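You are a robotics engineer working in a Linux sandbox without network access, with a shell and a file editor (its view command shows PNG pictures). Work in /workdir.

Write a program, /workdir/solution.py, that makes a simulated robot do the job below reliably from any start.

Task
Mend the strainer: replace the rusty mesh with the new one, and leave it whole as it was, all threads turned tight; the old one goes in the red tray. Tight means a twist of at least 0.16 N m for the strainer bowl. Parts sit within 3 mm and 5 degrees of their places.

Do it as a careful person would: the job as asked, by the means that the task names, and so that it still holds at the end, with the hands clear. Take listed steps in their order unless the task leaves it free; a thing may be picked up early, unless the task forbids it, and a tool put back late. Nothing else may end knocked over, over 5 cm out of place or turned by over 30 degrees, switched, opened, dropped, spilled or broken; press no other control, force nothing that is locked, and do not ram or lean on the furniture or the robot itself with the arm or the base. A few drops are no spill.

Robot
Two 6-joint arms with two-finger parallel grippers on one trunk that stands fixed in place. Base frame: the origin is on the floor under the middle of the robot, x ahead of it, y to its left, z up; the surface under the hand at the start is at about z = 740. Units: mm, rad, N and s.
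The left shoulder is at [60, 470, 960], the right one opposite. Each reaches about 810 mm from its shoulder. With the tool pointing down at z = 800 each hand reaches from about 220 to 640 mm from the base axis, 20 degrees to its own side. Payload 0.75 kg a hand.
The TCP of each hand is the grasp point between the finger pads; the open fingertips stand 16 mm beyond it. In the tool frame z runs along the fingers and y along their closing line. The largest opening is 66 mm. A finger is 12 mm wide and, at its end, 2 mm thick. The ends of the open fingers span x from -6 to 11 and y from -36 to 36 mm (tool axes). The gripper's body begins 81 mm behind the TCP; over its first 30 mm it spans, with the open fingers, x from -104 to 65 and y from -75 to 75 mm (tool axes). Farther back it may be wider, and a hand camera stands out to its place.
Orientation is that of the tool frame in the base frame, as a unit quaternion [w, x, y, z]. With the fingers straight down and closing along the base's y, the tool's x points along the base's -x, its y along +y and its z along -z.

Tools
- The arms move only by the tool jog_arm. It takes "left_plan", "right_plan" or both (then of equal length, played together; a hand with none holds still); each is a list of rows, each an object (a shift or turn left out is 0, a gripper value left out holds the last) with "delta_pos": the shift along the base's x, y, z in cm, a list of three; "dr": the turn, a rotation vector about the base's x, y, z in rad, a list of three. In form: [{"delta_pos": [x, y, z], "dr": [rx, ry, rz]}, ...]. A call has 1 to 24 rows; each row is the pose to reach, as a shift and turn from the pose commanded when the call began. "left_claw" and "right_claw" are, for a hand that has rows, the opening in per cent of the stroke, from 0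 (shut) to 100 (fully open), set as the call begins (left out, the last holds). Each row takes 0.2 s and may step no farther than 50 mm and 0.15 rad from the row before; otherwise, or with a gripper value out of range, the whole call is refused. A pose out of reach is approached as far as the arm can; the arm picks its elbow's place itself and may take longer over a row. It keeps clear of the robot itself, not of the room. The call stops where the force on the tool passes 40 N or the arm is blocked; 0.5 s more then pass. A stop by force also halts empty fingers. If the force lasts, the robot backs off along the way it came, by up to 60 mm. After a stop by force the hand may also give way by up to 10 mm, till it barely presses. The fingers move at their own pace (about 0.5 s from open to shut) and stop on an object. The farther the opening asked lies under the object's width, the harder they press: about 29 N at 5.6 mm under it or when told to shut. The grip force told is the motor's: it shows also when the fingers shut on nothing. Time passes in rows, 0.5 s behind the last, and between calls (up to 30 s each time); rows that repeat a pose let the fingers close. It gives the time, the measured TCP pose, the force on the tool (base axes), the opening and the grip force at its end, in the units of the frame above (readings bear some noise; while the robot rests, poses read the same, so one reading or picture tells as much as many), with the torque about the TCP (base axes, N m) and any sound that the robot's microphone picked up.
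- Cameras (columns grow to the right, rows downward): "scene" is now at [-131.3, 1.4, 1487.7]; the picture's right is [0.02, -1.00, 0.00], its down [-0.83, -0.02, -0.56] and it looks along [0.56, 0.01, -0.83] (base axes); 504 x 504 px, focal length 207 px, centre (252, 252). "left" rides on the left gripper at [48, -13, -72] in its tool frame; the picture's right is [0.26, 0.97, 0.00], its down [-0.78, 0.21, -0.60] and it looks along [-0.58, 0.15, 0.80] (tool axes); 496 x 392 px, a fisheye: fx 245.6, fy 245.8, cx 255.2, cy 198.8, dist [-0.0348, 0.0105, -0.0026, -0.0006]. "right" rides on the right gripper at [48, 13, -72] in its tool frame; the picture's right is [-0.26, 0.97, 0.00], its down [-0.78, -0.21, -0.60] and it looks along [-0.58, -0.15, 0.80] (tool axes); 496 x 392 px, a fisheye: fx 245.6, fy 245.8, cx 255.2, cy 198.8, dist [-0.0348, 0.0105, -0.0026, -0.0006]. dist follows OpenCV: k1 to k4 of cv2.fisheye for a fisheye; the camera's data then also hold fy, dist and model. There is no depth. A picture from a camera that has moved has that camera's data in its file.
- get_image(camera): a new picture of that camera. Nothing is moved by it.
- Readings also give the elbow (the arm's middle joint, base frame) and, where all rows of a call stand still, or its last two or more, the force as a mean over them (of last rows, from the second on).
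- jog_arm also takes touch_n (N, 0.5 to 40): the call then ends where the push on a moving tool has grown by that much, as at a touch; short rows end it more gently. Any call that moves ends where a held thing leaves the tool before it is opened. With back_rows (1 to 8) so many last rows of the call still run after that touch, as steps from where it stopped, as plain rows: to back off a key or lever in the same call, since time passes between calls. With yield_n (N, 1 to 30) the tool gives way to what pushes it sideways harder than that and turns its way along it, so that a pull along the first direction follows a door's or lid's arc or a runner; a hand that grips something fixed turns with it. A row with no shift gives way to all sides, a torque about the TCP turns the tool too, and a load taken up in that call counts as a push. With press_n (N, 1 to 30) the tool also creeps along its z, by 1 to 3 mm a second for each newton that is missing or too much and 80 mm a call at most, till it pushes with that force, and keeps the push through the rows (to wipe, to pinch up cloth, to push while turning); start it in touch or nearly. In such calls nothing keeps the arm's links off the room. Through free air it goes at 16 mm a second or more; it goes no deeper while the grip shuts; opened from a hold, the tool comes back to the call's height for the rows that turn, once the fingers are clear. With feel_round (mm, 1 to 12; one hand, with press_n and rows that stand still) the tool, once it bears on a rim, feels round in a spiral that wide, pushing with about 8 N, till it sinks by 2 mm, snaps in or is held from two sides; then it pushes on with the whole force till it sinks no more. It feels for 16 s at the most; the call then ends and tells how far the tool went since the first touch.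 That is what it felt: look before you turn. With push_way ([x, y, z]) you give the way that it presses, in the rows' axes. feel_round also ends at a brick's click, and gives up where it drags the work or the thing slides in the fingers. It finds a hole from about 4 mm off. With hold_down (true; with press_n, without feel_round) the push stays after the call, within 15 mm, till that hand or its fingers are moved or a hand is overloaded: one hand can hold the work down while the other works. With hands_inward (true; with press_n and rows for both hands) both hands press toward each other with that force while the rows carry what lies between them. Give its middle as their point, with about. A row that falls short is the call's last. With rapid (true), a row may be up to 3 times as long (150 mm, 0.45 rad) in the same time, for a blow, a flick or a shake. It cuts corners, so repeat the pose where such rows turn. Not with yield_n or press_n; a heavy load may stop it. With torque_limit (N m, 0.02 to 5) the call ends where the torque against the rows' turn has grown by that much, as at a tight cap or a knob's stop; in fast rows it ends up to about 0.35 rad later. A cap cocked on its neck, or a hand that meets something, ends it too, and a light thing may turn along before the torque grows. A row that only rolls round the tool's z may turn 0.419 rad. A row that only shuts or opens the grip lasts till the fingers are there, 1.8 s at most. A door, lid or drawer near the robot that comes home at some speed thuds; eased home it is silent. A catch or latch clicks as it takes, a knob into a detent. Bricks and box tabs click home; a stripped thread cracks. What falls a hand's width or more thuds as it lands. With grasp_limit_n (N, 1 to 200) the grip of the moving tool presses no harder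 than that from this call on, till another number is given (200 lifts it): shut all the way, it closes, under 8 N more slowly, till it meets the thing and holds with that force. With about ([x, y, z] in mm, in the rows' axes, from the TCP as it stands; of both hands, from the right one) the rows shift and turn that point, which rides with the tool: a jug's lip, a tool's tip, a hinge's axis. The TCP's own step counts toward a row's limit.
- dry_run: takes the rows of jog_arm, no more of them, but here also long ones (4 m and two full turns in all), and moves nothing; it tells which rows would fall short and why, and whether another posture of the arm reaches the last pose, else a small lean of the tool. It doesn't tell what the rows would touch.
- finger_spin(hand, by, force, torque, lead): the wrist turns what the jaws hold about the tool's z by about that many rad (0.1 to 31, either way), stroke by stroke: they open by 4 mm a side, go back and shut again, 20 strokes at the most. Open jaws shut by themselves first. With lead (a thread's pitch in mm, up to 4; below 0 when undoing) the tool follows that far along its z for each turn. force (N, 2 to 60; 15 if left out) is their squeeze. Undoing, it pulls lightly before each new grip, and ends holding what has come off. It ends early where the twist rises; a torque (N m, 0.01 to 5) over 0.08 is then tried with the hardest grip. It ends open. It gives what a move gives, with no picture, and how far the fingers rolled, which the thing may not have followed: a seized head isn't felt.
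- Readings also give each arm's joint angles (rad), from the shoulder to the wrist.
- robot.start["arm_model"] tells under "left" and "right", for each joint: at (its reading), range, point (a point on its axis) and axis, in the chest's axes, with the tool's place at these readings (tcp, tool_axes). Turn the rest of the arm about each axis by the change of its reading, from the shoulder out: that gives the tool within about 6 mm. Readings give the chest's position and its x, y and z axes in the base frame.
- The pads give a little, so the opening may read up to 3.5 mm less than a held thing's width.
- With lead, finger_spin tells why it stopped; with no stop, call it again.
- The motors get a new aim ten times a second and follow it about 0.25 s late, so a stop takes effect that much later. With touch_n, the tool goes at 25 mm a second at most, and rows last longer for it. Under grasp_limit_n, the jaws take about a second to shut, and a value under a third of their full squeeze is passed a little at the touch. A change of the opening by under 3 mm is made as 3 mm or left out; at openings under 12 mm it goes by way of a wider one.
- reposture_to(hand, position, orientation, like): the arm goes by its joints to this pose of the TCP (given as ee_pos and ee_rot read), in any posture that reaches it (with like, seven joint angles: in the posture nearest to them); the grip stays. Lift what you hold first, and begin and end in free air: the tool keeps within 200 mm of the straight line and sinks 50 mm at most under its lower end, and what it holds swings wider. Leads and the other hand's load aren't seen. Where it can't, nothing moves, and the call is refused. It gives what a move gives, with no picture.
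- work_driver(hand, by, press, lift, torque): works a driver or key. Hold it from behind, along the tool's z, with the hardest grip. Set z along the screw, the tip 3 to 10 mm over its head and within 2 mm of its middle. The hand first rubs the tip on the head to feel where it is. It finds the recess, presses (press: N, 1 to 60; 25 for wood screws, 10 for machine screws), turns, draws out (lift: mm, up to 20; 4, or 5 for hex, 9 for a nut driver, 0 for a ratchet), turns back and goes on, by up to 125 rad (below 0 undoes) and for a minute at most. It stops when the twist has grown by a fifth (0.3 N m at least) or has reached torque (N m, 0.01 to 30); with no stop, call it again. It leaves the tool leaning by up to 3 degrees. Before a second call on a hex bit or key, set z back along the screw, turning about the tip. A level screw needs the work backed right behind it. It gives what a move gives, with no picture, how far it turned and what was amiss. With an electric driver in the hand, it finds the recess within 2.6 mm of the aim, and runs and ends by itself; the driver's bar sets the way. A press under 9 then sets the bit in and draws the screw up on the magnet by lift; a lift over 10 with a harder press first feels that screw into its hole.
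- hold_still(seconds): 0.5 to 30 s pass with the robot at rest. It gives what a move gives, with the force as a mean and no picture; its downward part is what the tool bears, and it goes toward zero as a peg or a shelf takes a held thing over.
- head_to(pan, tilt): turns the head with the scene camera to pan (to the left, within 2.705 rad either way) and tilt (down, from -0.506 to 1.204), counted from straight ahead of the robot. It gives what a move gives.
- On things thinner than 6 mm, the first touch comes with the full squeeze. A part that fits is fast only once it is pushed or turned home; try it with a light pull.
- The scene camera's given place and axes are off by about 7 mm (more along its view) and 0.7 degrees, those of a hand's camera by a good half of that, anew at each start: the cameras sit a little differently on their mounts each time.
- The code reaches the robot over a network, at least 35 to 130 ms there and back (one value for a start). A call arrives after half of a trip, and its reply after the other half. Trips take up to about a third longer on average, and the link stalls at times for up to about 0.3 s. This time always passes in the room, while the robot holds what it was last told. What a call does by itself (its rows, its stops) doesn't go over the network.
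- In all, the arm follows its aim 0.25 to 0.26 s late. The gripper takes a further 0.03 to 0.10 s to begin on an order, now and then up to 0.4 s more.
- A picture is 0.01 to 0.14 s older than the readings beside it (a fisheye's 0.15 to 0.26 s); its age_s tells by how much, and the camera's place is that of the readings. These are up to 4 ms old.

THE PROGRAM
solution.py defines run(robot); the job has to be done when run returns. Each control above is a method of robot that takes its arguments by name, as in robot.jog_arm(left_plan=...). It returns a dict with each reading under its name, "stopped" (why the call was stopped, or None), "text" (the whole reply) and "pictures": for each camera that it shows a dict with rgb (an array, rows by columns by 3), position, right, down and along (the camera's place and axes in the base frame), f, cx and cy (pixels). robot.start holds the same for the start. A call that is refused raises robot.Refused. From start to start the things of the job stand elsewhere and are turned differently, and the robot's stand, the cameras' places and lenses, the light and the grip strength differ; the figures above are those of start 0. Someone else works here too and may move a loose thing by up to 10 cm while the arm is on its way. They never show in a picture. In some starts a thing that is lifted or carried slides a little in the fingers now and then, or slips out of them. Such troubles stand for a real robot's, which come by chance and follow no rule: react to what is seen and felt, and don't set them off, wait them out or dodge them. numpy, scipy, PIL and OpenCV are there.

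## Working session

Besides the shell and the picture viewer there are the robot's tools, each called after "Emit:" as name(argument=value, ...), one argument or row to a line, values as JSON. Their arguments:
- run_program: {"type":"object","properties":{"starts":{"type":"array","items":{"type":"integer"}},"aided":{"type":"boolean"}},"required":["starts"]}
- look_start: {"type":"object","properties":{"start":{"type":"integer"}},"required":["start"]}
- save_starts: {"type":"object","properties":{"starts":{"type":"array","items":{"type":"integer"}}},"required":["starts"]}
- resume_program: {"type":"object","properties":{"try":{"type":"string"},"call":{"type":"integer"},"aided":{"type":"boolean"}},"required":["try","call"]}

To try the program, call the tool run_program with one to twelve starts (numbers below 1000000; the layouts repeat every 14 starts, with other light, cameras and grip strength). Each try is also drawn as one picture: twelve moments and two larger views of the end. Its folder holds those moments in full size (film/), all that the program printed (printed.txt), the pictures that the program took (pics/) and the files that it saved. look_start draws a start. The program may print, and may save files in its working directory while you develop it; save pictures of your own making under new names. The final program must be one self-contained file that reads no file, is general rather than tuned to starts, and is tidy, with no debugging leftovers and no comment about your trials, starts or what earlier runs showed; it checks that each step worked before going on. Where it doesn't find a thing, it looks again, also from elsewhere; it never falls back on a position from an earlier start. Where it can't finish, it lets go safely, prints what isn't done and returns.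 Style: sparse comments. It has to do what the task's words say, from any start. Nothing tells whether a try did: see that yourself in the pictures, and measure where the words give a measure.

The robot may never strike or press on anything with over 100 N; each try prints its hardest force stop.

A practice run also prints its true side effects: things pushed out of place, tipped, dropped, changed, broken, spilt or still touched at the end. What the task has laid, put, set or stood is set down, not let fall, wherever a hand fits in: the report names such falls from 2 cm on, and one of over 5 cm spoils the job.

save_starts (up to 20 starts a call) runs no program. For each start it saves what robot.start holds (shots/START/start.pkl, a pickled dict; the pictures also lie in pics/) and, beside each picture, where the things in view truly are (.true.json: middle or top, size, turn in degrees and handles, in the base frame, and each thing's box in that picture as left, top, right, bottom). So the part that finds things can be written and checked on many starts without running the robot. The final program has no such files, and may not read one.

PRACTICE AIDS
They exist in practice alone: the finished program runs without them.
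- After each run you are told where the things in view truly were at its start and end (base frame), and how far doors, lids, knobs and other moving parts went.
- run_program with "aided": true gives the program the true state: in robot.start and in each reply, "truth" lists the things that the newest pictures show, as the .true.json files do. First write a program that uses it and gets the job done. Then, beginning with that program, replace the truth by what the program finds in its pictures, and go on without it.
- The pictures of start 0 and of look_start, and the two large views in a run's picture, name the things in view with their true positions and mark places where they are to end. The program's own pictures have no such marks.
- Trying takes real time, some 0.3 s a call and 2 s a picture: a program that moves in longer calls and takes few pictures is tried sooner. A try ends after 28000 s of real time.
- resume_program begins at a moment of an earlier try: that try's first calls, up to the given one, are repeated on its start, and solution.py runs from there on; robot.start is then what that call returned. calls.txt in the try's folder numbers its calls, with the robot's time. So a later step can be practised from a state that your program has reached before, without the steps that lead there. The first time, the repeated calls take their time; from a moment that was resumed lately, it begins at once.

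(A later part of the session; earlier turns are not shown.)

```bash
cd /workdir && cat src/10_geometry.py src/20_vision.py src/30_shapes.py
```

```text
"""Mend the strainer: take it apart, swap the rusty mesh for the new one, rebuild it."""
import copy
import math

import cv2
import numpy as np
from scipy.spatial.transform import Rotation

X, Y, Z = np.eye(3)
TABLE = 740.0


class Trouble(Exception):
    """A step did not work."""


class Stopped(Trouble):
    """A move ended early."""


def turn(vector):
    return Rotation.from_rotvec(vector).as_matrix()


def turn_of(R):
    return Rotation.from_matrix(R).as_rotvec()


def unit(v):
    return v / (np.linalg.norm(v, axis=-1, keepdims=True) + 1e-12)


def heading(yaw):
    return np.array([math.cos(yaw), math.sin(yaw), 0.0])


def bearing(v):
    return math.atan2(v[1], v[0])


def wrap(angle, period=2 * math.pi):
    return (angle + period / 2) % period - period / 2


def between(a, b):
    """The least turn that takes direction a to direction b, as a rotation vector."""
    axis = np.cross(a, b)
    return unit(axis) * math.atan2(np.linalg.norm(axis), a @ b)


def pose(p=(0, 0, 0), R=np.eye(3)):
    T = np.eye(4)
    T[:3, :3], T[:3, 3] = R, p
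    return T


def inverse(T):
    return pose(-T[:3, :3].T @ T[:3, 3], T[:3, :3].T)


def apply(T, points):
    return np.asarray(points, float) @ T[:3, :3].T + T[:3, 3]


def shifted(T, step):
    return pose(step) @ T


def attitude(yaw, tilt=0.0):
    """Tool axes: fingers down, then swung outward by tilt toward the heading yaw."""
    return turn(yaw * Z) @ turn(-tilt * Y) @ np.diag([-1.0, 1.0, -1.0])


def aligned(T, axis=Z):
    """T, turned the least way that lays its z along axis."""
    return pose(T[:3, 3], turn(between(T[:3, 2], axis)) @ T[:3, :3])


def flat(v):
    return math.hypot(v[0], v[1])


# ---------------------------------------------------------------- shapes and edge fitting

class Shape:
    """Edges and solids of a thing about its z axis.

    rims: (r, z); walls: (r, z0, z1), opaque drums; glass: clear drums;
    rings: closed polygons; boxes: (low corner, high corner), which only hide edges.
    """

    def __init__(self, rims=(), walls=(), glass=(), rings=(), boxes=()):
        self.rims, self.walls, self.glass = list(rims), list(walls), list(glass)
        self.rings, self.boxes = list(rings), list(boxes)
        lines = [self.circle(r, z) for r, z in self.rims]
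        lines += [self.line(a, b) for ring in self.rings
                  for a, b in zip(ring, np.roll(ring, 1, axis=0))]
        self.fixed = lines

    @staticmethod
    def circle(r, z):
        n = max(12, int(math.pi * r))
        a = np.arange(n) * 2 * math.pi / n
        return (np.c_[r * np.cos(a), r * np.sin(a), np.full(n, z)],
                np.c_[-np.sin(a), np.cos(a), np.zeros(n)] * 2 * math.pi * r / n)

    @staticmethod
    def line(a, b):
        a, b = np.array(a, float), np.array(b, float)
        n = max(2, int(np.linalg.norm(b - a) / 3))
        return a + np.outer((np.arange(n) + 0.5) / n, b - a), np.tile((b - a) / n, (n, 1))

    def carrying(self, other, height=0.0):
        up = height * Z
        return Shape(self.rims + [(r, z + height) for r, z in other.rims],
                     self.walls + [(r, a + height, b + height) for r, a, b in other.walls],
                     self.glass + [(r, a + height, b + height) for r, a, b in other.glass],
                     self.rings + [ring + up for ring in other.rings],
                     self.boxes + [(lo + up, hi + up) for lo, hi in other.boxes])

    def edges(self, eye):
        """Edge points that show from eye, and the step along the edge at each."""
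        lines = list(self.fixed)
        for r, z0, z1 in self.walls + self.glass:
            if flat(eye) > r * 1.05:
                for side in (-1, 1):
                    foot = r * heading(bearing(eye) + side * math.acos(r / flat(eye)))
                    lines.append(self.line(foot + z0 * Z, foot + z1 * Z))
        points, steps = (np.concatenate(part) for part in zip(*lines))
        seen = ~self.hides(eye, points, -0.3)
        return points[seen], steps[seen]

    def hides(self, eye, points, margin):
        d = points - eye
        d = np.where(np.abs(d) < 1e-9, 1e-9, d)
        hidden = np.zeros(len(points), bool)
        a, b = (d[:, :2] ** 2).sum(1), d[:, :2] @ eye[:2]
        for r, z0, z1 in self.walls:
            disc = b * b - a * (eye[:2] @ eye[:2] - (r + margin) ** 2)
            root = np.sqrt(np.maximum(disc, 0))
            u, v = (z0 - margin - eye[2]) / d[:, 2], (z1 + margin - eye[2]) / d[:, 2]
            enter = np.maximum(np.maximum((-b - root) / a, np.minimum(u, v)), 0)
            leave = np.minimum(np.minimum((-b + root) / a, np.maximum(u, v)), 1)
            hidden |= (disc > 0) & (leave > enter)
        for lo, hi in self.boxes:
            u, v = (lo - margin - eye) / d, (hi + margin - eye) / d
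            enter = np.maximum(np.minimum(u, v).max(1), 0)
            hidden |= np.minimum(np.maximum(u, v).min(1), 1) > enter
        return hidden


class View:
    """A picture with its camera's pose."""

    BINS = 12

    def __init__(self, picture, T=None):
        self.lens = picture
        self.rgb = cv2.GaussianBlur(np.asarray(picture["rgb"], np.float32), (0, 0), 0.7)
        self.size = np.array(self.rgb.shape[1::-1])
        self.T = self.given(picture) if T is None else T
        self.open = np.ones(self.rgb.shape[:2], np.uint8)
        if "dist" in picture:
            v, u = np.indices(self.open.shape)
            self.open[np.hypot(u - picture["cx"], v - picture["cy"]) > 1.02 * picture["f"]] = 0
        self.open[:3] = self.open[-3:] = self.open[:, :3] = self.open[:, -3:] = 0
        self._response, self._tints = None, {}

    @staticmethod
    def given(picture):
        u, _, v = np.linalg.svd(np.array([picture[k] for k in ("right", "down", "along")]).T)
        return pose(picture["position"], u @ v)

    def within(self, frame):
        view = copy.copy(self)
        view.T = inverse(frame) @ self.T
        return view

    @property
    def eye(self):
        return self.T[:3, 3]

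    def stretch(self, angle):
        k, a2 = self.lens["dist"], angle * angle
        return 1 + a2 * (k[0] + a2 * (k[1] + a2 * (k[2] + a2 * k[3])))

    def project(self, points):
        q = (points - self.eye) @ self.T[:3, :3]
        if "dist" in self.lens:
            r = np.hypot(q[..., 0], q[..., 1]) + 1e-9
            angle = np.minimum(np.arctan2(r, q[..., 2]), 1.6)
            scale = angle * self.stretch(angle) / r
        else:
            scale = 1 / np.maximum(q[..., 2], 1e-3)
        lens = self.lens
        return (q[..., :2] * scale[..., None] * [lens["f"], lens.get("fy", lens["f"])]
                + [lens["cx"], lens["cy"]])

    def ray(self, uv):
        lens = self.lens
        xy = (np.asarray(uv, float) - [lens["cx"], lens["cy"]]) / [lens["f"], lens.get("fy", lens["f"])]
        r = np.linalg.norm(xy, axis=-1, keepdims=True) + 1e-9
        angle = np.arctan(r)
        if "dist" in lens:
            for _ in range(8):
                angle = r / self.stretch(angle)
        return np.concatenate([np.sin(angle) * xy / r, np.cos(angle)], -1) @ self.T[:3, :3].T

    def on_level(self, uv, z):
        d = self.ray(uv)
        return self.eye + d * (z - self.eye[2]) / np.minimum(d[..., 2:], -1e-3)

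    def pixel(self, uv):
        q = np.clip(np.rint(uv), 0, self.size - 1).astype(int)
        return q[..., 1], q[..., 0]

    def shows(self, uv):
        return self.open[self.pixel(uv)] > 0

    def colour(self, uv):
        uv = np.asarray(uv, np.float32)
        return cv2.remap(self.rgb, uv[..., 0], uv[..., 1], cv2.INTER_LINEAR,
                         borderMode=cv2.BORDER_REPLICATE)

    def outline(self, shape, T, blockers=()):
        """Model points of the visible edges, their pixels, normals and weights."""
        points, steps = shape.edges(apply(inverse(T), self.eye))
        world = apply(T, points)
        uv = self.project(world)
        along = (self.project(apply(T, points + 0.05 * steps)) - uv) / 0.05
        seen = self.shows(uv)
        for other, at in blockers:
            back = inverse(at)
            seen &= ~other.hides(apply(back, self.eye), apply(back, world), 1.0)
        weight = np.minimum(np.linalg.norm(along, axis=1) / 4, 1.5)
        return points[seen], uv[seen], (unit(along)[:, ::-1] * [-1, 1])[seen], weight[seen]

    def crossings(self, uv, normal, span, keep=4):
        """The clearest edges across each normal: their offsets and strengths (0 to 1)."""
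        s = np.arange(-span - 1.5, span + 1.6, 0.5)
        across = uv[:, None] + s[None, :, None] * normal[:, None]
        tangent = (normal[:, ::-1] * [-1, 1])[:, None]
        profile = sum(self.colour(across + k * tangent) for k in (-1.5, 0, 1.5)) / 3
        slope = np.linalg.norm(profile[:, 2:] - profile[:, :-2], axis=2)
        a, b, c = slope[:, :-2], slope[:, 1:-1], slope[:, 2:]
        floor = 2.5 + 0.03 * profile[:, 2:-2].mean(2)
        strength = np.where((b > a) & (b >= c), b ** 3 / (b ** 3 + floor ** 3), 0)
        offset = s[2:-2] + np.clip(0.25 * (a - c) / np.minimum(a - 2 * b + c, -1e-6), -0.5, 0.5)
        best = np.argsort(-strength, axis=1)[:, :keep]
        return np.take_along_axis(offset, best, 1), np.take_along_axis(strength, best, 1)

    def response(self):
        """For each edge direction, a smooth map of how well the picture shows such an edge."""
        if self._response is None:
            gx, gy = (cv2.Sobel(self.rgb, cv2.CV_32F, dx, 1 - dx) / 8 for dx in (1, 0))
            xx, xy, yy = (cv2.GaussianBlur((a * b).sum(2), (0, 0), 0.8)
                          for a, b in ((gx, gx), (gx, gy), (gy, gy)))
            energy = xx + yy
            norm = energy + 0.5 * cv2.GaussianBlur(energy, (0, 0), 3) + (2.5 + 0.03 * self.rgb.mean(2)) ** 2
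            maps = []
            for k in range(self.BINS):
                c, s = math.cos(k * 2 * math.pi / self.BINS), math.sin(k * 2 * math.pi / self.BINS)
                aligned = np.maximum(((xx - yy) * c + 2 * xy * s) / (energy + 1e-6), 0)
                maps.append(cv2.GaussianBlur(aligned ** 2 * energy / norm * self.open, (0, 0), 1.0))
            self._response = np.array(maps)
        return self._response

    def slide(self, uv, normal, weight, shifts):
        """Edge support for an outline at each of several pixel shifts."""
        bins = np.rint(np.arctan2(normal[:, 1], normal[:, 0]) * self.BINS / math.pi).astype(int)
        rows, cols = self.pixel(uv[None] + shifts[:, None])
        return self.response()[bins % self.BINS, rows, cols] @ weight / (weight.sum() + 5)

    def tint(self, thing):
        if thing.tint not in self._tints:
            mask = (thing.tint(self.rgb) * self.open).astype(np.float32)
            self._tints[thing.tint] = cv2.GaussianBlur(mask, (0, 0), 0.6)
        return self._tints[thing.tint]

    def tinted(self, tint, marks, shifts):
        """How well the better half of the marks fall on the tint, at each pixel shift."""
        values = tint[self.pixel(self.project(marks)[None] + shifts[:, None])]
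        return np.sort(values, 1)[:, len(marks) // 2:].mean(1)


class Fit:
    def __init__(self, T, score):
        self.T, self.score = T, score

    @property
    def p(self):
        return self.T[:3, 3]

    @property
    def axis(self):
        return self.T[:3, 2]


def refine(view, shape, T, spread, prior=None, blockers=(), blur=3.0):
    """Draw a shape's pose onto the picture's edges.

    spread: how far the pose may stray from the prior, as three turns about the
    shape's own axes and three shifts along the world's.
    """
    prior = T if prior is None else prior
    stiff = 1 / np.asarray(spread, float) ** 2
    score = 0.0
    for sigma in [s for s in (5.0, 3.0, 2.0, 1.3, 0.9, 0.7) if s <= blur]:
        points, uv, normal, weight = view.outline(shape, T, blockers)
        if len(points) < 8:
            return Fit(T, 0.0)
        offset, strength = view.crossings(uv, normal, math.ceil(3 * sigma))
        world = apply(T, points)
        moves = [np.cross(T[:3, k], world - T[:3, 3]) for k in range(3)] + list(np.eye(3))
        J = np.stack([((view.project(world + 1e-3 * m) - uv) * normal).sum(1) / 1e-3 for m in moves], 1)
        strayed = np.r_[turn_of(prior[:3, :3].T @ T[:3, :3]), T[:3, 3] - prior[:3, 3]]
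        step = np.zeros(6)
        for _ in range(4):
            like = strength * np.exp(-0.5 * ((offset - (J @ step)[:, None]) / sigma) ** 2)
            share = like / (like.sum(1, keepdims=True) + 0.25) * weight[:, None] / (1 + sigma) ** 2
            step = np.linalg.solve(J.T @ (J * share.sum(1)[:, None]) + np.diag(stiff),
                                   J.T @ (share * offset).sum(1) - stiff * strayed)
        T = pose(T[:3, 3] + step[3:], T[:3, :3] @ turn(step[:3]))
        near = strength * np.exp(-0.5 * (offset - (J @ step)[:, None]) ** 2)
        score = near.max(1) @ weight / (weight.sum() + 5)
    return Fit(T, score)


def pixel_grid(radius, step):
    a = np.arange(-(radius // step), radius // step + 1) * step
    grid = np.stack(np.meshgrid(a, a), -1).reshape(-1, 2)
    return grid[np.hypot(*grid.T) <= radius]


def sweep(view, thing, guesses, radius, blockers=(), tint=None, keep=4):
    """The likeliest poses within radius (mm, level) of the guesses, by sliding their outlines."""
    found = []
    for T in guesses:
        _, uv, normal, weight = view.outline(thing.shape, T, blockers)
        if len(uv) < 8:
            continue
        marks = apply(T, thing.marks)
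        anchor = marks.mean(0)
        scale = view.lens["f"] / np.linalg.norm(anchor - view.eye)
        shifts = pixel_grid(radius * scale + 2, 2 if radius * scale > 12 else 1)
        thin = slice(None, None, 1 + len(uv) // 160)
        support = view.slide(uv[thin], normal[thin], weight[thin], shifts)
        if tint is not None:
            support = support * view.tinted(tint, marks, shifts)
        for _ in range(3 if len(guesses) < 20 else 1):
            k = support.argmax()
            moved = view.on_level(view.project(anchor) + shifts[k], anchor[2]) - anchor
            found.append((support[k], shifted(T, moved)))
            support = np.where(np.hypot(*(shifts - shifts[k]).T) < 5, -1, support)
    found.sort(key=lambda f: -f[0])
    best = []
    for _, T in found:
        if len(best) < keep and all(np.linalg.norm(T[:3, 3] - B[:3, 3]) > 3
                                    or np.abs(T[:3, :3] - B[:3, :3]).max() > 0.12 for B in best):
            best.append(T)
    return best


def polish(view, thing, guesses, spread, blockers=()):
    fits = [refine(view, thing.shape, T, spread, blockers=blockers, blur=5) for T in guesses]
    if not fits:
        return Fit(np.eye(4), 0.0)
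    best = max(fits, key=lambda fit: fit.score)
    return refine(view, thing.shape, best.T, spread, blockers=blockers, blur=2)


def track(view, thing, T, radius=8.0, blockers=(), lean=0.05):
    """A thing's pose, where it is known to within about radius."""
    guesses = [shifted(T @ pose(R=turn(yaw * Z)), dz * Z)
               for yaw in thing.turns for dz in ((-10, 0, 10) if radius > 12 else (0,))]
    spread = [lean, lean, thing.spin, 10, 10, 8]
    return polish(view, thing, sweep(view, thing, guesses, radius, blockers, keep=3 + len(thing.turns)), spread, blockers)


def search(view, thing, allowed, blockers=()):
    """A thing's pose at any allowed place on the table, in any way that it can rest."""
    tint = view.tint(thing)
    pixels = np.argwhere(tint > 0.5)[:, ::-1]
    guesses = []
    for rest in thing.rests:
        anchor = apply(rest, thing.marks.mean(0))
        cells = np.unique(np.rint(view.on_level(pixels, anchor[2])[:, :2] / 40), axis=0) * 40
        guesses += [shifted(rest, np.r_[cell - anchor[:2], 0]) for cell in cells[allowed(cells)]]
    fits = [polish(view, thing, [T], [0.04, 0.04, thing.spin, 10, 10, 6] if T[2, 2] > 0.9 else
                   [0.2, 0.02, thing.spin, 10, 10, 6], blockers)
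            for T in sweep(view, thing, guesses, 30, blockers, tint, keep=10)]
    for fit in fits:
        fit.score *= likeness(view, thing, fit.T)
    return max(fits, key=lambda fit: fit.score, default=Fit(np.eye(4), 0.0))


def has_tint(view, thing, T):
    return min(1, 0.3 + view.tinted(view.tint(thing), apply(T, thing.marks), np.zeros((1, 2)))[0])


def likeness(view, thing, T):
    """From 0 to 1: the thing is well in view at T, has its tint, and stands out by it."""
    uv = view.project(apply(T, thing.shape.edges(apply(inverse(T), view.eye))[0]))
    hull = cv2.convexHull(uv.astype(np.float32))[:, 0]
    around = hull + 5 * unit(hull - hull.mean(0))
    outside = 0 if thing.tint is anything else view.tint(thing)[view.pixel(around)].mean()
    return has_tint(view, thing, T) * min(1, 1.15 - outside) * min(1, 0.25 + view.shows(uv).mean())


def blue(rgb):
    r, g, b = cv2.split(rgb)
    return (b > 1.7 * r + 5) & (b > 1.2 * g)


def red(rgb):
    r, g, b = cv2.split(rgb)
    return (r > 1.55 * g + 8) & (g < 1.3 * b + 8)


def white(rgb):
    r, g, b = cv2.split(rgb)
    low = rgb.min(2)
    ground = cv2.medianBlur(low.astype(np.uint8), 81)
    return (low > 0.72 * rgb.max(2)) & (2 * g < 1.1 * (r + b)) & (low > 1.12 * ground + 4)


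def dark(rgb):
    high = rgb.max(2)
    return high < 0.55 * np.percentile(high, 75)


def anything(rgb):
    return np.ones(rgb.shape[:2], bool)


class Ground:
    """A map of where the table is bare: the smooth, warm or green areas round things that stand on it.

    room: each cell's distance from what is not bare; depth: from what stands at the back.
    """

    CELL, SIZE = 5.0, (136, 280)
    CORNER = np.array([170.0, -700.0, TABLE])

    def __init__(self, view, drums):
        self.points = self.CORNER + self.CELL * np.indices((*self.SIZE, 1))[..., 0].transpose(1, 2, 0)
        shade = np.log(view.colour(view.project(self.points)) + 15)
        slope = np.hypot(*(cv2.Sobel(shade, cv2.CV_32F, dx, 1 - dx) / 8 for dx in (1, 0))).max(2)
        gap = np.min([np.linalg.norm(self.points - place, axis=2) - radius for place, radius in drums], 0)
        near = (gap > 10) & (gap < 110)
        blueness = shade[..., 2] - shade[..., :2].max(2)
        light = shade.max(2)
        plain = ((slope < 0.07) & (blueness < np.percentile(blueness[near], 65) + 0.09)
                 & (light > np.percentile(light[near], 65) - 0.7) & (gap > -20))
        plain = cv2.morphologyEx(plain.astype(np.uint8), cv2.MORPH_OPEN, np.ones((3, 3)))
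        count, labels = cv2.connectedComponents(plain, connectivity=4)
        wanted = np.bincount(labels[near & (plain > 0)], minlength=count) > 150
        bare = cv2.morphologyEx(wanted[labels].astype(np.uint8), cv2.MORPH_CLOSE, np.ones((7, 7)))
        before = cv2.morphologyEx(np.maximum.accumulate(bare[::-1])[::-1].copy(), cv2.MORPH_CLOSE, np.ones((1, 41)))
        self.room = self.CELL * cv2.distanceTransform(np.pad(bare, 1), cv2.DIST_L2, 5)[1:-1, 1:-1]
        self.depth = self.CELL * cv2.distanceTransform(before, cv2.DIST_L2, 5)
        self.front = self.points[bare > 0, 0].min(initial=400)


# ---------------------------------------------------------------- the fingers in the picture

def finger_corners(width, side):
    """Tool-frame corners of a finger's outline: root, the tip's two ends, the back."""
    corners = np.array([[-23.35, 5.68, -45], [-2.06, 0, 16], [8.17, 0.14, 16], [13.02, 12.57, -10]])
    return (corners + [0, width / 2, 0]) * [1, side, 1]


def mask_fingers(view, tool, width):
    for side in (-1, 1):
        root, low, high, back = finger_corners(width, side)
        chain = [low + 1.6 * (root - low), low, high, high + 2.6 * (back - high),
                 np.array([10, side * (width / 2 + 70), -70]), low + 1.6 * (root - low)]
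        border = np.concatenate([np.linspace(a, b, 8) for a, b in zip(chain, chain[1:])])
        polygon = [np.rint(view.project(apply(tool, border))).astype(np.int32)]
        cv2.fillPoly(view.open, polygon, 0)
        cv2.polylines(view.open, polygon, True, 0, 4)


def find_mount(pictures, nominal, width):
    """The camera's true pose in the tool frame, from the outline of the fingers."""
    points, steps = [], []
    for side in (-1, 1):
        root, low, high, back = finger_corners(width, side)
        for a, b, start, end, n in ((high, low, 0.2, 0.8, 8), (low, root, 0.04, 1, 24), (back, high, 0, 0.95, 16)):
            points.append(a + np.outer(np.linspace(start, end, n), b - a))
            steps.append(np.tile(side * unit(b - a), (n, 1)))
    points, steps = np.concatenate(points), np.concatenate(steps)
    view = View(pictures[0], nominal)
    view.rgb = np.mean([View(p).rgb.max(2) for p in pictures], 0)

    def outline():
        uv = view.project(points)
        return uv, unit(view.project(points + 0.1 * steps) - uv)[:, ::-1] * [-1, 1]

    normal = outline()[1]
    a = np.arange(-12, 12.1, 1.5)
    grid = np.stack(np.meshgrid(a, a, a), -1).reshape(-1, 3)
    uv = view.project(points[None] - grid[:, None])
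    contrast = np.log((view.colour(uv + 3 * normal) + 10) / (view.colour(uv - 3 * normal) + 10))
    view.T = shifted(nominal, grid[np.clip(contrast, -0.6, 0.6).mean(1).argmax()])
    stiff = 0.5 / np.array([0.005] * 3 + [4.0] * 3) ** 2
    for span in (8, 6, 4, 3, 2, 2):
        uv, normal = outline()
        s = np.arange(-span - 0.5, span + 0.6, 0.5)
        profile = view.colour(uv[:, None] + s[None, :, None] * normal[:, None])
        rise = np.maximum(profile[:, 2:] - profile[:, :-2], 0)
        peak = (rise / (profile[:, :-2] + 10)).argmax(1)
        rise = rise ** 3 * (np.abs(np.arange(rise.shape[1]) - peak[:, None]) <= 4) + 1e-9
        offset = rise @ s[1:-1] / rise.sum(1)
        moves = [np.cross(points - view.eye, axis) for axis in np.eye(3)] + list(-np.eye(3))
        J = np.stack([((view.project(points + 1e-3 * m) - uv) * normal).sum(1) / 1e-3 for m in moves], 1)
        w = (rise.max(1) > 500) / (1 + (offset / (0.3 * span)) ** 2)
        strayed = np.r_[turn_of(view.T[:3, :3] @ nominal[:3, :3].T), view.eye - nominal[:3, 3]]
        step = np.linalg.solve(J.T @ (J * w[:, None]) + np.diag(stiff), J.T @ (w * offset) - stiff * strayed)
        view.T = pose(view.eye + step[3:], turn(step[:3]) @ view.T[:3, :3])
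    return view.T, w.mean()


# ---------------------------------------------------------------- the things (mm, from each one's foot)

def rectangle(a, b, z, x=0.0):
    return np.array([[x + a, b, z], [x - a, b, z], [x - a, -b, z], [x + a, -b, z]], float)


def octagon(r, z):
    return np.array([r * heading(k * math.pi / 4) + z * Z for k in range(8)])


def box(low, high):
    return np.array(low, float), np.array(high, float)


def on_axis(z0, z1):
    return np.outer(np.linspace(z0, z1, 8), Z)


def standing(period=0.0):
    """Poses upright on the table, through one period of the thing's turn."""
    return [pose(TABLE * Z, turn(yaw * Z)) for yaw in np.arange(0, period + 0.01, 0.2)]


def lying(radius, pitch=0.0, period=2 * math.pi):
    """Poses on its side, with the thing's x pointing up."""
    return [pose((TABLE + radius) * Z, turn(yaw * Z) @ turn((pitch - math.pi / 2) * Y))
            for yaw in np.arange(0, period, math.pi / 8)]


class Thing:
    """marks: points that show its tint; rests: the ways in which it can rest on the table."""

    def __init__(self, name, shape, tint, marks, rests, radius, height, turns=(0.0,), spin=1e-3):
        self.name, self.shape, self.tint, self.marks, self.rests = name, shape, tint, marks, rests
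        self.radius, self.height, self.turns, self.spin = radius, height, turns, spin
        self.T, self.lost = None, False


class Part(Thing):
    """A part of the strainer.

    seat, loose, entry, clear: its foot's height on the head when home, when only set on,
    where it begins to fit, and when free.
    hold: the height on it that the fingertips reach down to; width: its width there.
    """

    def __init__(self, *thing, seat, loose, entry, clear, hold, width, snaps=False, **options):
        super().__init__(*thing, **options)
        self.seat, self.loose, self.entry, self.clear = seat, loose, entry, clear
        self.hold, self.width, self.snaps = hold, width, snaps

    @property
    def upright(self):
        return self.T[2, 2] > 0.9

    @property
    def middle(self):
        return apply(self.T, self.height / 2 * Z)


SEAT = 58.0
BODY = Shape(rims=[(31, SEAT), (31, 24.5)], walls=[(31, 24.5, SEAT)],
             rings=[rectangle(84.6, 59.5, 16), rectangle(85, 60, 0),
                    rectangle(6.1, 21, 51, 46.7), rectangle(6.1, 21, 51, -46.7)],
             boxes=[box((-84.6, -59.5, 0), (84.6, 59.5, 16)), box((-58, -9, 28), (58, 9, 46)),
                    box((56, -13, 24), (75, 13, 50)), box((-75, -13, 24), (-56, 13, 50)),
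                    box((40.6, -21, 0), (52.8, 21, 51)), box((-52.8, -21, 0), (-40.6, 21, 51))])
BARE = BODY.carrying(Shape(rims=[(20.8, SEAT), (20.1, 67), (11, 68.3), (3.96, 119)],
                           walls=[(11, SEAT, 68.3), (3.96, 68.3, 119)], glass=[(20.1, SEAT, 67)]))
TUBE = Shape(rims=[(15, 52.3), (11.55, 52.3), (15, 0)], walls=[(14.4, 0, 52.3)])
HAT = Shape(rims=[(15.05, 4.2), (15.05, 0), (8.7, 4.2), (8.3, 17)], walls=[(15.05, 0, 4.2), (8.7, 4.2, 16)])
JAR = Shape(rims=[(25, 74.3), (25, 12), (25, 0)], walls=[(15, 79.4, 93), (22.5, 0.5, 73)], glass=[(25, 0, 74.3)],
            rings=[octagon(16.3, 93), octagon(16.3, 79.4)])
SLEEVE = Shape(rims=[(29, 0), (29, 97.5), (27, 101), (10.4, 101), (10.3, 116)],
               walls=[(29, 0, 97.5), (10.4, 101, 115)], boxes=[box((-19, -19, 90), (19, 19, 101))])
DISH = Shape(rings=[rectangle(65, 55, 30), rectangle(61, 51, 30)])


def mesh(name, tint):
    return Part(name, TUBE, tint, np.r_[octagon(13.3, 52.3), on_axis(10, 42)],
                standing() + lying(15, period=math.pi), 15, 52.3,
                seat=SEAT, loose=SEAT, entry=68.3, clear=119, hold=34, width=28.8)


def keeper():
    return Part("keeper", HAT, red, on_axis(3, 14), standing() + lying(13.5, -0.47), 15, 17,
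                seat=110.3, loose=111.3, entry=119, clear=119, hold=6.5, width=16.8, snaps=True)


def bowl():
    return Part("bowl", JAR, dark, on_axis(82, 91), standing(0.7) + lying(25), 25, 93, turns=(-0.26, 0, 0.26),
                spin=0.15, seat=SEAT, loose=64.5, entry=67, clear=128, hold=50, width=48.8)


def cover():
    return Part("cover", SLEEVE, blue, on_axis(20, 95), standing() + lying(29), 29, 116,
                seat=SEAT, loose=59, entry=132.3, clear=151, hold=106, width=20.4, snaps=True)


def tray():
    return Thing("tray", DISH, red, np.r_[rectangle(45, 35, 18), rectangle(25, 20, 18)], standing(math.pi),
                 85, 30, spin=0.15)


def head(stack):
    """The head as it looks with these parts on it."""
    shape, top, tint, marks = BARE, 119, anything, on_axis(30, 90)
    for part in stack:
        top = max(top, part.seat + part.height)
        if part.shape is SLEEVE:
            shape, tint, marks = BODY.carrying(SLEEVE, SEAT), blue, part.marks + SEAT * Z
        elif part.shape is JAR:
            shape = BODY.carrying(Shape(JAR.rims[:1], JAR.walls, JAR.glass), SEAT)
        else:
            shape = shape.carrying(part.shape, part.seat)
    return Thing("head", shape, tint, marks, standing(math.pi), 104, top, spin=0.1)
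```

```bash
cd /workdir && cat src/40_arm.py src/50_bench.py
```

```text
# ---------------------------------------------------------------- the arms

class Link:
    """The robot, with its newest readings and the sounds heard since they were last cleared."""

    def __init__(self, robot):
        self.robot, self.readings, self.sounds = robot, dict(robot.start), ""

    def call(self, name, **arguments):
        try:
            reply = getattr(self.robot, name)(**arguments)
        except self.robot.Refused as refusal:
            raise Trouble(f"{name} was refused: {refusal}") from None
        self.readings.update(reply)
        self.sounds += str(reply.get("heard") or "")
        return reply

    def picture(self, camera):
        return self.call("get_image", camera=camera)["pictures"][camera]


class Arm:
    """One arm, moved in joint terms so that the play in its joints can be led."""

    JOINTS = [0, 1, 3, 4, 5, 6]
    PLAY = np.array([2.4, 11.3, 6.8, 2.6, 2.8, 1.7]) * 1e-3
    STIFFNESS = np.array([230, 230, 230, 150, 150, 9]) * 1e3
    SAG = 4.4e-5
    STROKE = 66.0

    def __init__(self, link, side):
        self.link, self.side = link, side
        start = link.readings
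        model = start["arm_model"][side]
        chest = np.array(start["chest position"], float)
        self.home = np.array(model["at"])[self.JOINTS]
        self.limits = np.array(model["range"])[self.JOINTS]
        self.pivots = np.array(model["point"])[self.JOINTS] + chest
        self.axes = unit(np.array(model["axis"], float)[self.JOINTS])
        u, _, v = np.linalg.svd(np.array(model["tool_axes"]).T)
        self.home_tool = pose(np.array(model["tcp"]) + chest, u @ v)
        self.axes[5], self.pivots[5] = self.home_tool[:3, 2], self.home_tool[:3, 3]
        self.shoulder = self.pivots[1]
        self.hand_length = np.linalg.norm(self.home_tool[:3, 3] - self.pivots[4])
        self.upper = np.linalg.norm(self.pivots[2] - self.pivots[1])
        self.fore = np.linalg.norm(self.pivots[4] - self.pivots[2])
        self.bias, self.offset, self.trim = np.zeros(6), np.zeros(3), np.zeros(6)
        self.aim = self.hung(self.q)
        self.held = self.grasp = None
        self.mount = inverse(self.reading()) @ View.given(start["pictures"][side])

    def forward(self, q):
        T, axes, pivots = np.eye(4), [], []
        for axis, pivot, R in zip(self.axes, self.pivots, turn(self.axes * (q - self.home)[:, None])):
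            axes.append(T[:3, :3] @ axis)
            pivots.append(apply(T, pivot))
            T = T @ pose(pivot - R @ pivot, R)
        T = T @ self.home_tool
        return T, np.r_[np.cross(axes, T[:3, 3] - np.array(pivots)).T, np.array(axes).T]

    def solve(self, goal, q):
        """Joint angles near q for a tool pose, or None."""
        scale = np.array([1, 1, 1, 200, 200, 200.0])
        for _ in range(30):
            T, J = self.forward(q)
            miss = np.r_[goal[:3, 3] - T[:3, 3], turn_of(goal[:3, :3] @ T[:3, :3].T)] * scale
            if np.abs(miss).max() < 0.02:
                return q
            J = J * scale[:, None]
            step = np.linalg.solve(J.T @ J + 4 * np.eye(6), J.T @ miss)
            q = q + step / max(1, np.abs(step).max() / 0.4)
        return None

    def reading(self):
        w, x, y, z = self.link.readings[self.side + "_ee_rot"]
        return pose(self.link.readings[self.side + "_ee_pos"], Rotation.from_quat([x, y, z, w]).as_matrix())

    @property
    def q(self):
        coarse = np.array(self.link.readings[self.side + "_joint angles"])[self.JOINTS]
        fine = self.solve(self.reading(), coarse)
        return coarse if fine is None else fine

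    def tool_at(self, q):
        return shifted(self.forward(q + self.bias)[0], self.offset)

    @property
    def tool(self):
        return self.tool_at(self.q)

    @property
    def width(self):
        return self.link.readings[self.side + "_grip_width"]

    def outward(self, p):
        return bearing(p - self.shoulder)

    def wrist(self, T):
        """The wrist's place from the shoulder."""
        return T[:3, 3] - self.hand_length * T[:3, 2] - self.offset - self.shoulder

    def slack(self, T):
        """How much farther the wrist could be from the shoulder."""
        bend = self.limits[2, 0] + self.bias[2]
        return math.hypot(self.upper + self.fore * math.cos(bend), self.fore * math.sin(bend)) - np.linalg.norm(self.wrist(T))

    def comfort(self, T):
        """1 where the arm is neither stretched nor straight at the wrist; below 0 where it cannot work."""
        wrist = self.wrist(T)
        far = np.linalg.norm(wrist)
        opening = math.acos(np.clip((far ** 2 + self.fore ** 2 - self.upper ** 2) / (2 * far * self.fore), -1, 1))
        pitch = math.atan2(wrist[2], flat(wrist)) - opening
        bend = np.linalg.norm(between(math.cos(pitch) * heading(bearing(wrist)) + math.sin(pitch) * Z, T[:3, 2]))
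        return min(1.0, (self.slack(T) - 8) / 20, (bend - 0.15) / 0.25, (1.95 - bend) / 0.2, (far - 170) / 40)

    def in_reach(self, T):
        """T, drawn toward the shoulder if it is too far."""
        while self.slack(T) < 10 and flat(self.wrist(T)) > 100:
            T = shifted(T, -3 * heading(bearing(self.wrist(T))))
        return T

    def calibrate(self, sightings):
        """Fit the joints' errors to sightings (joint readings, pose in the camera) of one upright thing."""
        spread = np.array([0.015, 0.02, 0.025, 0.045, 0.03, 0.03, 6, 6, 12, 1e3, 1e3])
        weights = np.array([1, 1, 1, 100, 100])
        x = np.zeros(11)
        for _ in range(4):
            rows, misses = [np.diag(1 / spread)], [-x / spread]
            for q, seen in sightings:
                T, J = self.forward(q + x[:6])
                thing = T @ self.mount @ seen
                point, axis = apply(thing, 100 * Z), thing[:3, 2]
                row = np.zeros((5, 11))
                row[:3, :6] = J[:3] + np.cross(J[3:].T, point - T[:3, 3]).T
                row[3:, :6] = np.cross(J[3:].T, axis).T[:2]
                row[:3, 6:9], row[:2, 9:] = np.eye(3), -np.eye(2)
                rows.append(row * weights[:, None])
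                misses.append(np.r_[np.r_[x[9:], TABLE + 100] - point - x[6:9], -axis[:2]] * weights)
            x += np.linalg.lstsq(np.concatenate(rows), np.concatenate(misses), rcond=None)[0]
        self.bias, self.offset = x[:6], x[6:9]
        return np.abs(misses[1:]).max()

    def route(self, goals, step=30.0):
        """Joint readings along straight lines through the goals; None if out of reach or the wrist would flip."""
        q = self.q + self.bias
        T, path = self.forward(q)[0], []
        for goal in goals:
            goal = shifted(goal, -self.offset)
            shift, twist = goal[:3, 3] - T[:3, 3], turn_of(goal[:3, :3] @ T[:3, :3].T)
            n = max(1, math.ceil(np.linalg.norm(shift) / step), math.ceil(np.linalg.norm(twist) / 0.1))
            for k in range(1, n + 1):
                q = self.solve(pose(T[:3, 3] + shift * k / n, turn(twist * k / n) @ T[:3, :3]), q)
                if q is None or q[4] < 0.1 or np.any(np.clip(q - self.bias, *self.limits.T) != q - self.bias):
                    return None
                path.append(q - self.bias)
            T = goal
        return path

    def hung(self, q):
        """The aim at which the joints hang at q, amid their play."""
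        return q + self.trim + np.array([0, self.SAG * self.forward(q)[1][2, 1], 0, 0, 0, 0])

    def send(self, aims):
        """Command a series of joint aims."""
        rows = [self.forward(self.aim)[0]]
        for T in (self.forward(aim)[0] for aim in aims):
            last = rows[-1]
            shift, twist = T[:3, 3] - last[:3, 3], turn_of(T[:3, :3] @ last[:3, :3].T)
            rolls = np.linalg.norm(shift) < 1e-3 and np.linalg.norm(np.cross(twist, T[:3, 2])) < 1e-4
            n = max(1, math.ceil(np.linalg.norm(shift) / 48),
                    math.ceil(np.linalg.norm(twist) / (0.41 if rolls else 0.14)))
            rows += [pose(last[:3, 3] + shift * k / n, turn(twist * k / n) @ last[:3, :3]) for k in range(1, n + 1)]
        for first in range(0, len(rows) - 1, 24):
            base = rows[first]
            plan = [{"delta_pos": ((T[:3, 3] - base[:3, 3]) / 10).tolist(),
                     "dr": turn_of(T[:3, :3] @ base[:3, :3].T).tolist()} for T in rows[first + 1:first + 25]]
            reply = self.link.call("jog_arm", **{self.side + "_plan": plan})
            if reply["stopped"]:
                self.aim = (self.q + self.hung(self.q)) / 2
                raise Stopped(f"the {self.side} arm was stopped: {reply['stopped']}")
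        self.aim = aims[-1]

    def follow(self, path, free=True):
        """Run through joint readings, each joint led by its play in the way it has to go.

        After a move in free air, what is missed is taken into the trim.
        """
        q = self.q
        moving = np.abs(np.array(path) - q).max(0) > 7e-4
        path = [np.where(moving, goal, q) for goal in path]
        last = path[-1] - (path[-2] if len(path) > 1 else q)
        if np.abs(last).max() > 0.02:
            path[-1:] = [path[-1] - 0.35 * last, path[-1] - 0.08 * last, path[-1]]
        lead, aims = self.aim - self.hung(q), []
        for goal in path:
            way = np.clip((goal - q) / 3e-4, -1, 1)
            new = np.clip(lead + np.abs(way) * (np.sign(way) * self.PLAY - lead), -self.PLAY, self.PLAY)
            if not aims and np.abs(new - lead).max() > 0.006:
                aims.append(self.hung(q) + new)
            q, lead = goal, new
            aims.append(self.hung(q) + lead)
        self.send(aims + aims[-1:] * 2)
        if free:
            miss = np.clip(q - self.q, -0.025, 0.025)
            self.trim += miss - 0.5 * np.clip(miss, -0.005, 0.005)

    def move(self, goal, step=12.0, free=True):
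        path = self.route([goal], step)
        if path is None:
            raise Trouble(f"the {self.side} arm cannot reach {np.round(goal[:3, 3])}")
        self.follow(path, free)

    def miss(self, goal, point=(0, 0, 0)):
        return apply(goal, point) - apply(self.tool, point)

    def relax(self):
        """Aim at where the joints are, so that they push neither way."""
        self.send([self.hung(self.q)])

    def push(self, force):
        """Bear on what the hand touches with this force, and no more to the sides than need be."""
        q = self.q
        torque = self.forward(q)[1][:3].T @ force
        aim = self.hung(q) + torque / self.STIFFNESS + self.PLAY * np.clip(torque / 300, -1, 1)
        self.send([aim] * 3)

    def roll(self, by, pace=0.4):
        """Turn the hand about its own axis; gives the twist that then works against it."""
        n = max(1, math.ceil(abs(by) / pace))
        self.send([self.aim + np.eye(6)[5] * by * k / n for k in range(1, n + 1)])
        return math.copysign(1, by) * self.link.readings[self.side + "_moment"][2]

    def grip(self, width):
        claw = float(np.clip(100 * width / self.STROKE, 0, 100))
        self.link.call("jog_arm", **{self.side + "_plan": [{}, {}], self.side + "_claw": claw})

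    def spans(self, part):
        return abs(self.width - part.width) < 4

    def view(self, picture, q):
        view = View(picture, self.tool_at(q) @ self.mount)
        mask_fingers(view, self.tool_at(q), self.width)
        return view

    def look(self):
        return self.view(self.link.picture(self.side), self.q)


# ---------------------------------------------------------------- looking and moving about

TIP = np.array([3.0, 0, 16])
HAND = np.array([[x, y, z] for x in np.linspace(-104, 65, 8) for y in np.linspace(-75, 75, 7) for z in (-81, -111)]
                + [[70, y, -60] for y in (-30, 0, 30)] + [[x, y, -170] for x in (-45, 45) for y in (-45, 0, 45)])
FINGERS = np.array([[x, side * y, z] for side in (-1, 1) for x, y, z in ((3, 30, 16), (12, 42, -10), (-23, 45, -45))])
SEEN, SURE = 0.45, 0.55


def hand_pose(point, yaw, tilt, axis=Z, tip=TIP):
    R = turn(between(Z, axis)) @ attitude(yaw, tilt)
    return pose(point - R @ tip, R)


def facing(T):
    """The heading toward which the hand at T looks."""
    return bearing(np.cross(T[:3, 1], Z))


def at_height(p, z):
    return np.array([p[0], p[1], z])


def note(*what):
    pass


class Bench:
    """What is on the table, and the ways to look at it and to move among it."""

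    def __init__(self, robot):
        self.link = Link(robot)
        self.arms = self.right, self.left = Arm(self.link, "right"), Arm(self.link, "left")
        self.cover, self.bowl, self.keeper = cover(), bowl(), keeper()
        self.old, self.new = mesh("rusty mesh", anything), mesh("new mesh", white)
        self.parts = [self.old, self.new, self.keeper, self.bowl, self.cover]
        self.stack = [self.old, self.keeper, self.bowl, self.cover]
        self.tray = tray()
        self.H = self.ground = None
        self.surveyed = False

    def loose_parts(self, but=None):
        """The parts that are known to rest on the table."""
        busy = self.stack + [arm.held for arm in self.arms] + [but]
        return [part for part in self.parts if part.T is not None and not part.lost and part not in busy]

    def obstacles(self, but=None):
        """Upright drums (place, radius, top) round all that stands on the table."""
        if self.H is None:
            return []
        drums = [(self.H[:3, 3], 31, TABLE + head(self.stack).height), (self.H[:3, 3], 60, TABLE + SEAT)]
        for x in (-60, 60):
            drums += [(apply(self.H, x * X), 22, TABLE + 52)]
            drums += [(apply(self.H, [0.9 * x, y, 0]), 42, TABLE + 16) for y in (-30, 30)]
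        for thing in [self.tray] + self.loose_parts(but):
            ends = apply(thing.T, [[0, 0, 0], [0, 0, thing.height]])
            lean = flat(thing.T[:3, 2])
            drums.append((ends.mean(0), thing.radius + lean * thing.height / 2, ends[:, 2].max() + lean * thing.radius))
        return drums

    def clearance(self, T, but=None):
        """The gap between the hand at T and everything else."""
        body = apply(T, HAND)
        points = np.r_[body, apply(T, FINGERS)]
        gaps = [np.maximum(np.hypot(*(points - place)[:, :2].T) - radius, points[:, 2] - top).min()
                for place, radius, top in self.obstacles(but)]
        return min(gaps + [body[:, 2].min() - TABLE])

    def way(self, arm, goal):
        """A route to a tool pose over whatever stands between, or None."""
        start = arm.tool
        line = np.linspace(start[:3, 3], goal[:3, 3], 20)
        tops = [top for place, radius, top in self.obstacles() if np.hypot(*(line - place)[:, :2].T).min() < radius + 110]
        floor = 15 + max(tops + [TABLE + (200 if self.H is None else 62)])
        points = np.r_[HAND, FINGERS]
        if arm.held:
            points = np.r_[points, apply(arm.grasp, octagon(arm.held.radius, 0))]

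        def raised(T):
            return arm.in_reach(shifted(T, max(0, floor - apply(T, points)[:, 2].min()) * Z))

        def plumb(T, yaw):
            return raised(pose(T[:3, 3], attitude(yaw)))

        midway = pose(line[10])
        for stops in ([], [plumb(start, facing(start)), plumb(midway, arm.outward(line[10])), plumb(goal, facing(goal))]):
            path = arm.route([raised(start), *stops, raised(goal), goal], 36)
            if path:
                return path
        return None

    def go(self, arm, goal):
        path = self.way(arm, goal)
        if path is None:
            raise Trouble(f"the {arm.side} arm has no way to {np.round(goal[:3, 3])}")
        arm.follow(path)

    def rest(self, arm):
        place = np.array([arm.shoulder[0] + 300, 0.8 * arm.shoulder[1], TABLE + 250])
        if np.linalg.norm(arm.tool[:3, 3] - place) > 60:
            self.go(arm, hand_pose(place, arm.outward(place), 0))

    def travel(self, arm, goal):
        self.rest(self.left if arm is self.right else self.right)
        self.go(arm, goal)

    def survey(self):
        """Find the strainer, the tray and the bare table with the scene camera."""
        for arm in self.arms:
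            self.rest(arm)
        for pan, tilt in ((0, 1.0), (-0.3, 0.85), (0.3, 1.15)):
            self.link.call("head_to", pan=pan, tilt=tilt)
            view = View(self.link.picture("scene"))
            fits = [search(view, thing, lambda p: (np.abs(p[:, 0] - 420) < 280) & (np.abs(p[:, 1]) < 600))
                    for thing in (head(self.stack), self.tray)]
            note("survey", *[(fit.p, fit.score) for fit in fits])
            if min(fit.score for fit in fits) > SURE:
                self.H, self.tray.T = (aligned(shifted(fit.T, (TABLE - fit.p[2]) * Z)) for fit in fits)
                self.ground = Ground(view, [(self.H[:3, 3], 104), (self.tray.T[:3, 3], self.tray.radius)])
                self.surveyed = True
                return
        raise Trouble("the strainer and the tray are not both in sight")

    def calibrate(self, arm):
        """Learn the hand camera's place and the joints' errors from four views of the strainer."""
        strainer = head(self.stack)
        top = apply(self.H, strainer.height * Z)
        arm.grip(arm.STROKE)
        shots = []
        for swing, tilt, back, up in ((0, 0.1, 130, 25), (0.9, 0.2, 70, 35), (-0.9, 0.2, 70, 35), (0, 0.3, 40, 30)):
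            yaw = arm.outward(top) + swing
            self.travel(arm, arm.in_reach(hand_pose(top - back * heading(yaw) + up * Z, yaw, tilt)))
            shots.append((self.link.picture(arm.side), arm.q))
        arm.mount = find_mount([picture for picture, _ in shots], arm.mount, arm.width)[0]
        sightings = []
        for picture, q in shots:
            view = arm.view(picture, q)
            fit = track(view, strainer, self.H, 35, lean=0.06)
            note("view", fit.p, fit.score)
            if fit.score > SURE:
                sightings.append((q, inverse(view.T) @ fit.T))
        if len(sightings) < 3 or arm.calibrate(sightings) > 6:
            self.surveyed = False
            raise Trouble(f"the {arm.side} hand's views of the strainer do not agree")
        q, seen = sightings[-1]
        found = aligned(arm.tool_at(q) @ arm.mount @ seen)
        apart = at_height((self.H - found)[:3, 3], 0)
        arm.offset, self.H = arm.offset + apart, shifted(found, apart)
        note("calibrated", arm.bias * 1e3, arm.offset, found[:3, 3])

    def see_head(self, view, blockers=()):
        strainer = head(self.stack)
        for radius in (8, 30, 130):
            fit = track(view, strainer, aligned(self.H), radius, blockers, lean=0.015)
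            if fit.score > SURE:
                break
        note("head", fit.p, fit.axis * 57.3, fit.score, radius)
        if fit.score < SEEN:
            self.surveyed = False
            raise Trouble("the strainer is not where it was")
        self.H = fit.T
        return fit.T

    def see_tray(self, view, blockers=()):
        fit = track(view, self.tray, aligned(self.tray.T), 35, blockers, lean=0.02)
        note("tray", fit.p, fit.score)
        if fit.score < SURE:
            self.surveyed = False
            raise Trouble("the tray is not where it was")
        self.tray.T = fit.T

    def see_part(self, view, part):
        """The pose of a part that is on the head or about where it was on the table."""
        if part in self.stack:
            part.T = self.see_head(view) @ pose(part.seat * Z)
            return part.T
        fit = track(view, part, aligned(part.T) if part.upright else part.T, 20, lean=0.02 if part.upright else 0.08)
        score = fit.score * has_tint(view, part, fit.T)
        note(part.name, fit.p, fit.axis * 57.3, fit.score, score)
        if score < SURE:
            part.lost = True
            raise Trouble(f"the {part.name} is not where it was")
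        part.T = fit.T
        return fit.T

    def see_held(self, arm, view):
        """Measure how the part sits in the fingers."""
        part, local = arm.held, view.within(arm.tool)
        if not arm.spans(part):
            raise Trouble(f"the {part.name} is no longer in the fingers")
        spread, fits = [0.04, 0.04, part.spin, 3, 1.5, 3], []
        for slide, swing in ((0, 0), (0, 0.07), (0, -0.07), (-3, 0), (4, 0), (8, 0), (0, 0.2), (0, -0.2), (4, 0.15), (4, -0.15)):
            guess = pose(TIP + slide * Z, turn(swing * Y)) @ shifted(arm.grasp, -TIP)
            for yaw in part.turns if not fits else (0,):
                fits.append(refine(local, part.shape, guess @ pose(R=turn(yaw * Z)), spread, blur=5))
                fits[-1].score -= 0.02 * bool(slide or swing)
        fit = refine(local, part.shape, max(fits, key=lambda fit: fit.score).T, spread, blur=1.3)
        note("held", fit.p, fit.axis * 57.3, fit.score)
        if fit.score > 0.4:
            arm.grasp = fit.T
        part.T = arm.tool @ arm.grasp
        return part.T

    def look_down(self, post, back, up):
        """A picture of a place on the table, by the hand on its side."""
        arm = self.left if post[1] > 0 else self.right
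        yaw = arm.outward(post)
        tops = [top + 20 for place, radius, top in self.obstacles() if flat(place - post) < radius + back + 110]
        arm.grip(arm.STROKE)
        self.travel(arm, arm.in_reach(hand_pose(at_height(post - back * heading(yaw), max(tops + [TABLE + up])), yaw, 0)))
        return arm.look()

    def locate(self, part):
        """Look for a part on the table, first near where it was, then from farther and farther off."""
        posts = [np.array([x, y, TABLE]) for y in (230, 60, -230, -420) for x in (360, 500)]
        if part.T is not None:
            posts = [part.middle] + sorted(posts, key=lambda post: flat(post - part.middle))

        def allowed(places):
            free = (places[:, 0] > self.ground.front - 20) & (np.hypot(*(places - post[:2]).T) < 280)
            for other in [self.H] + [other.T for other in self.loose_parts(part)]:
                free &= np.hypot(*(places - other[:2, 3]).T) > 45
            return free & (np.min([np.hypot(*(places - arm.shoulder[:2]).T) for arm in self.arms], 0) < 720)

        for post in posts:
            for back, up in ((90, 170), (50, 110), (70, 120)):
                fit = search(self.look_down(post, back, up), part, allowed, [(head(self.stack).shape, self.H)])
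                note("search", part.name, post, fit.p, fit.axis, fit.score)
                if fit.score < 0.5:
                    break
                post, before = apply(fit.T, part.height / 2 * Z), post
                if up < 170 and flat(post - before) < 20 and fit.score > SURE:
                    part.T, part.lost = fit.T, False
                    return
        raise Trouble(f"the {part.name} is nowhere in sight")
```

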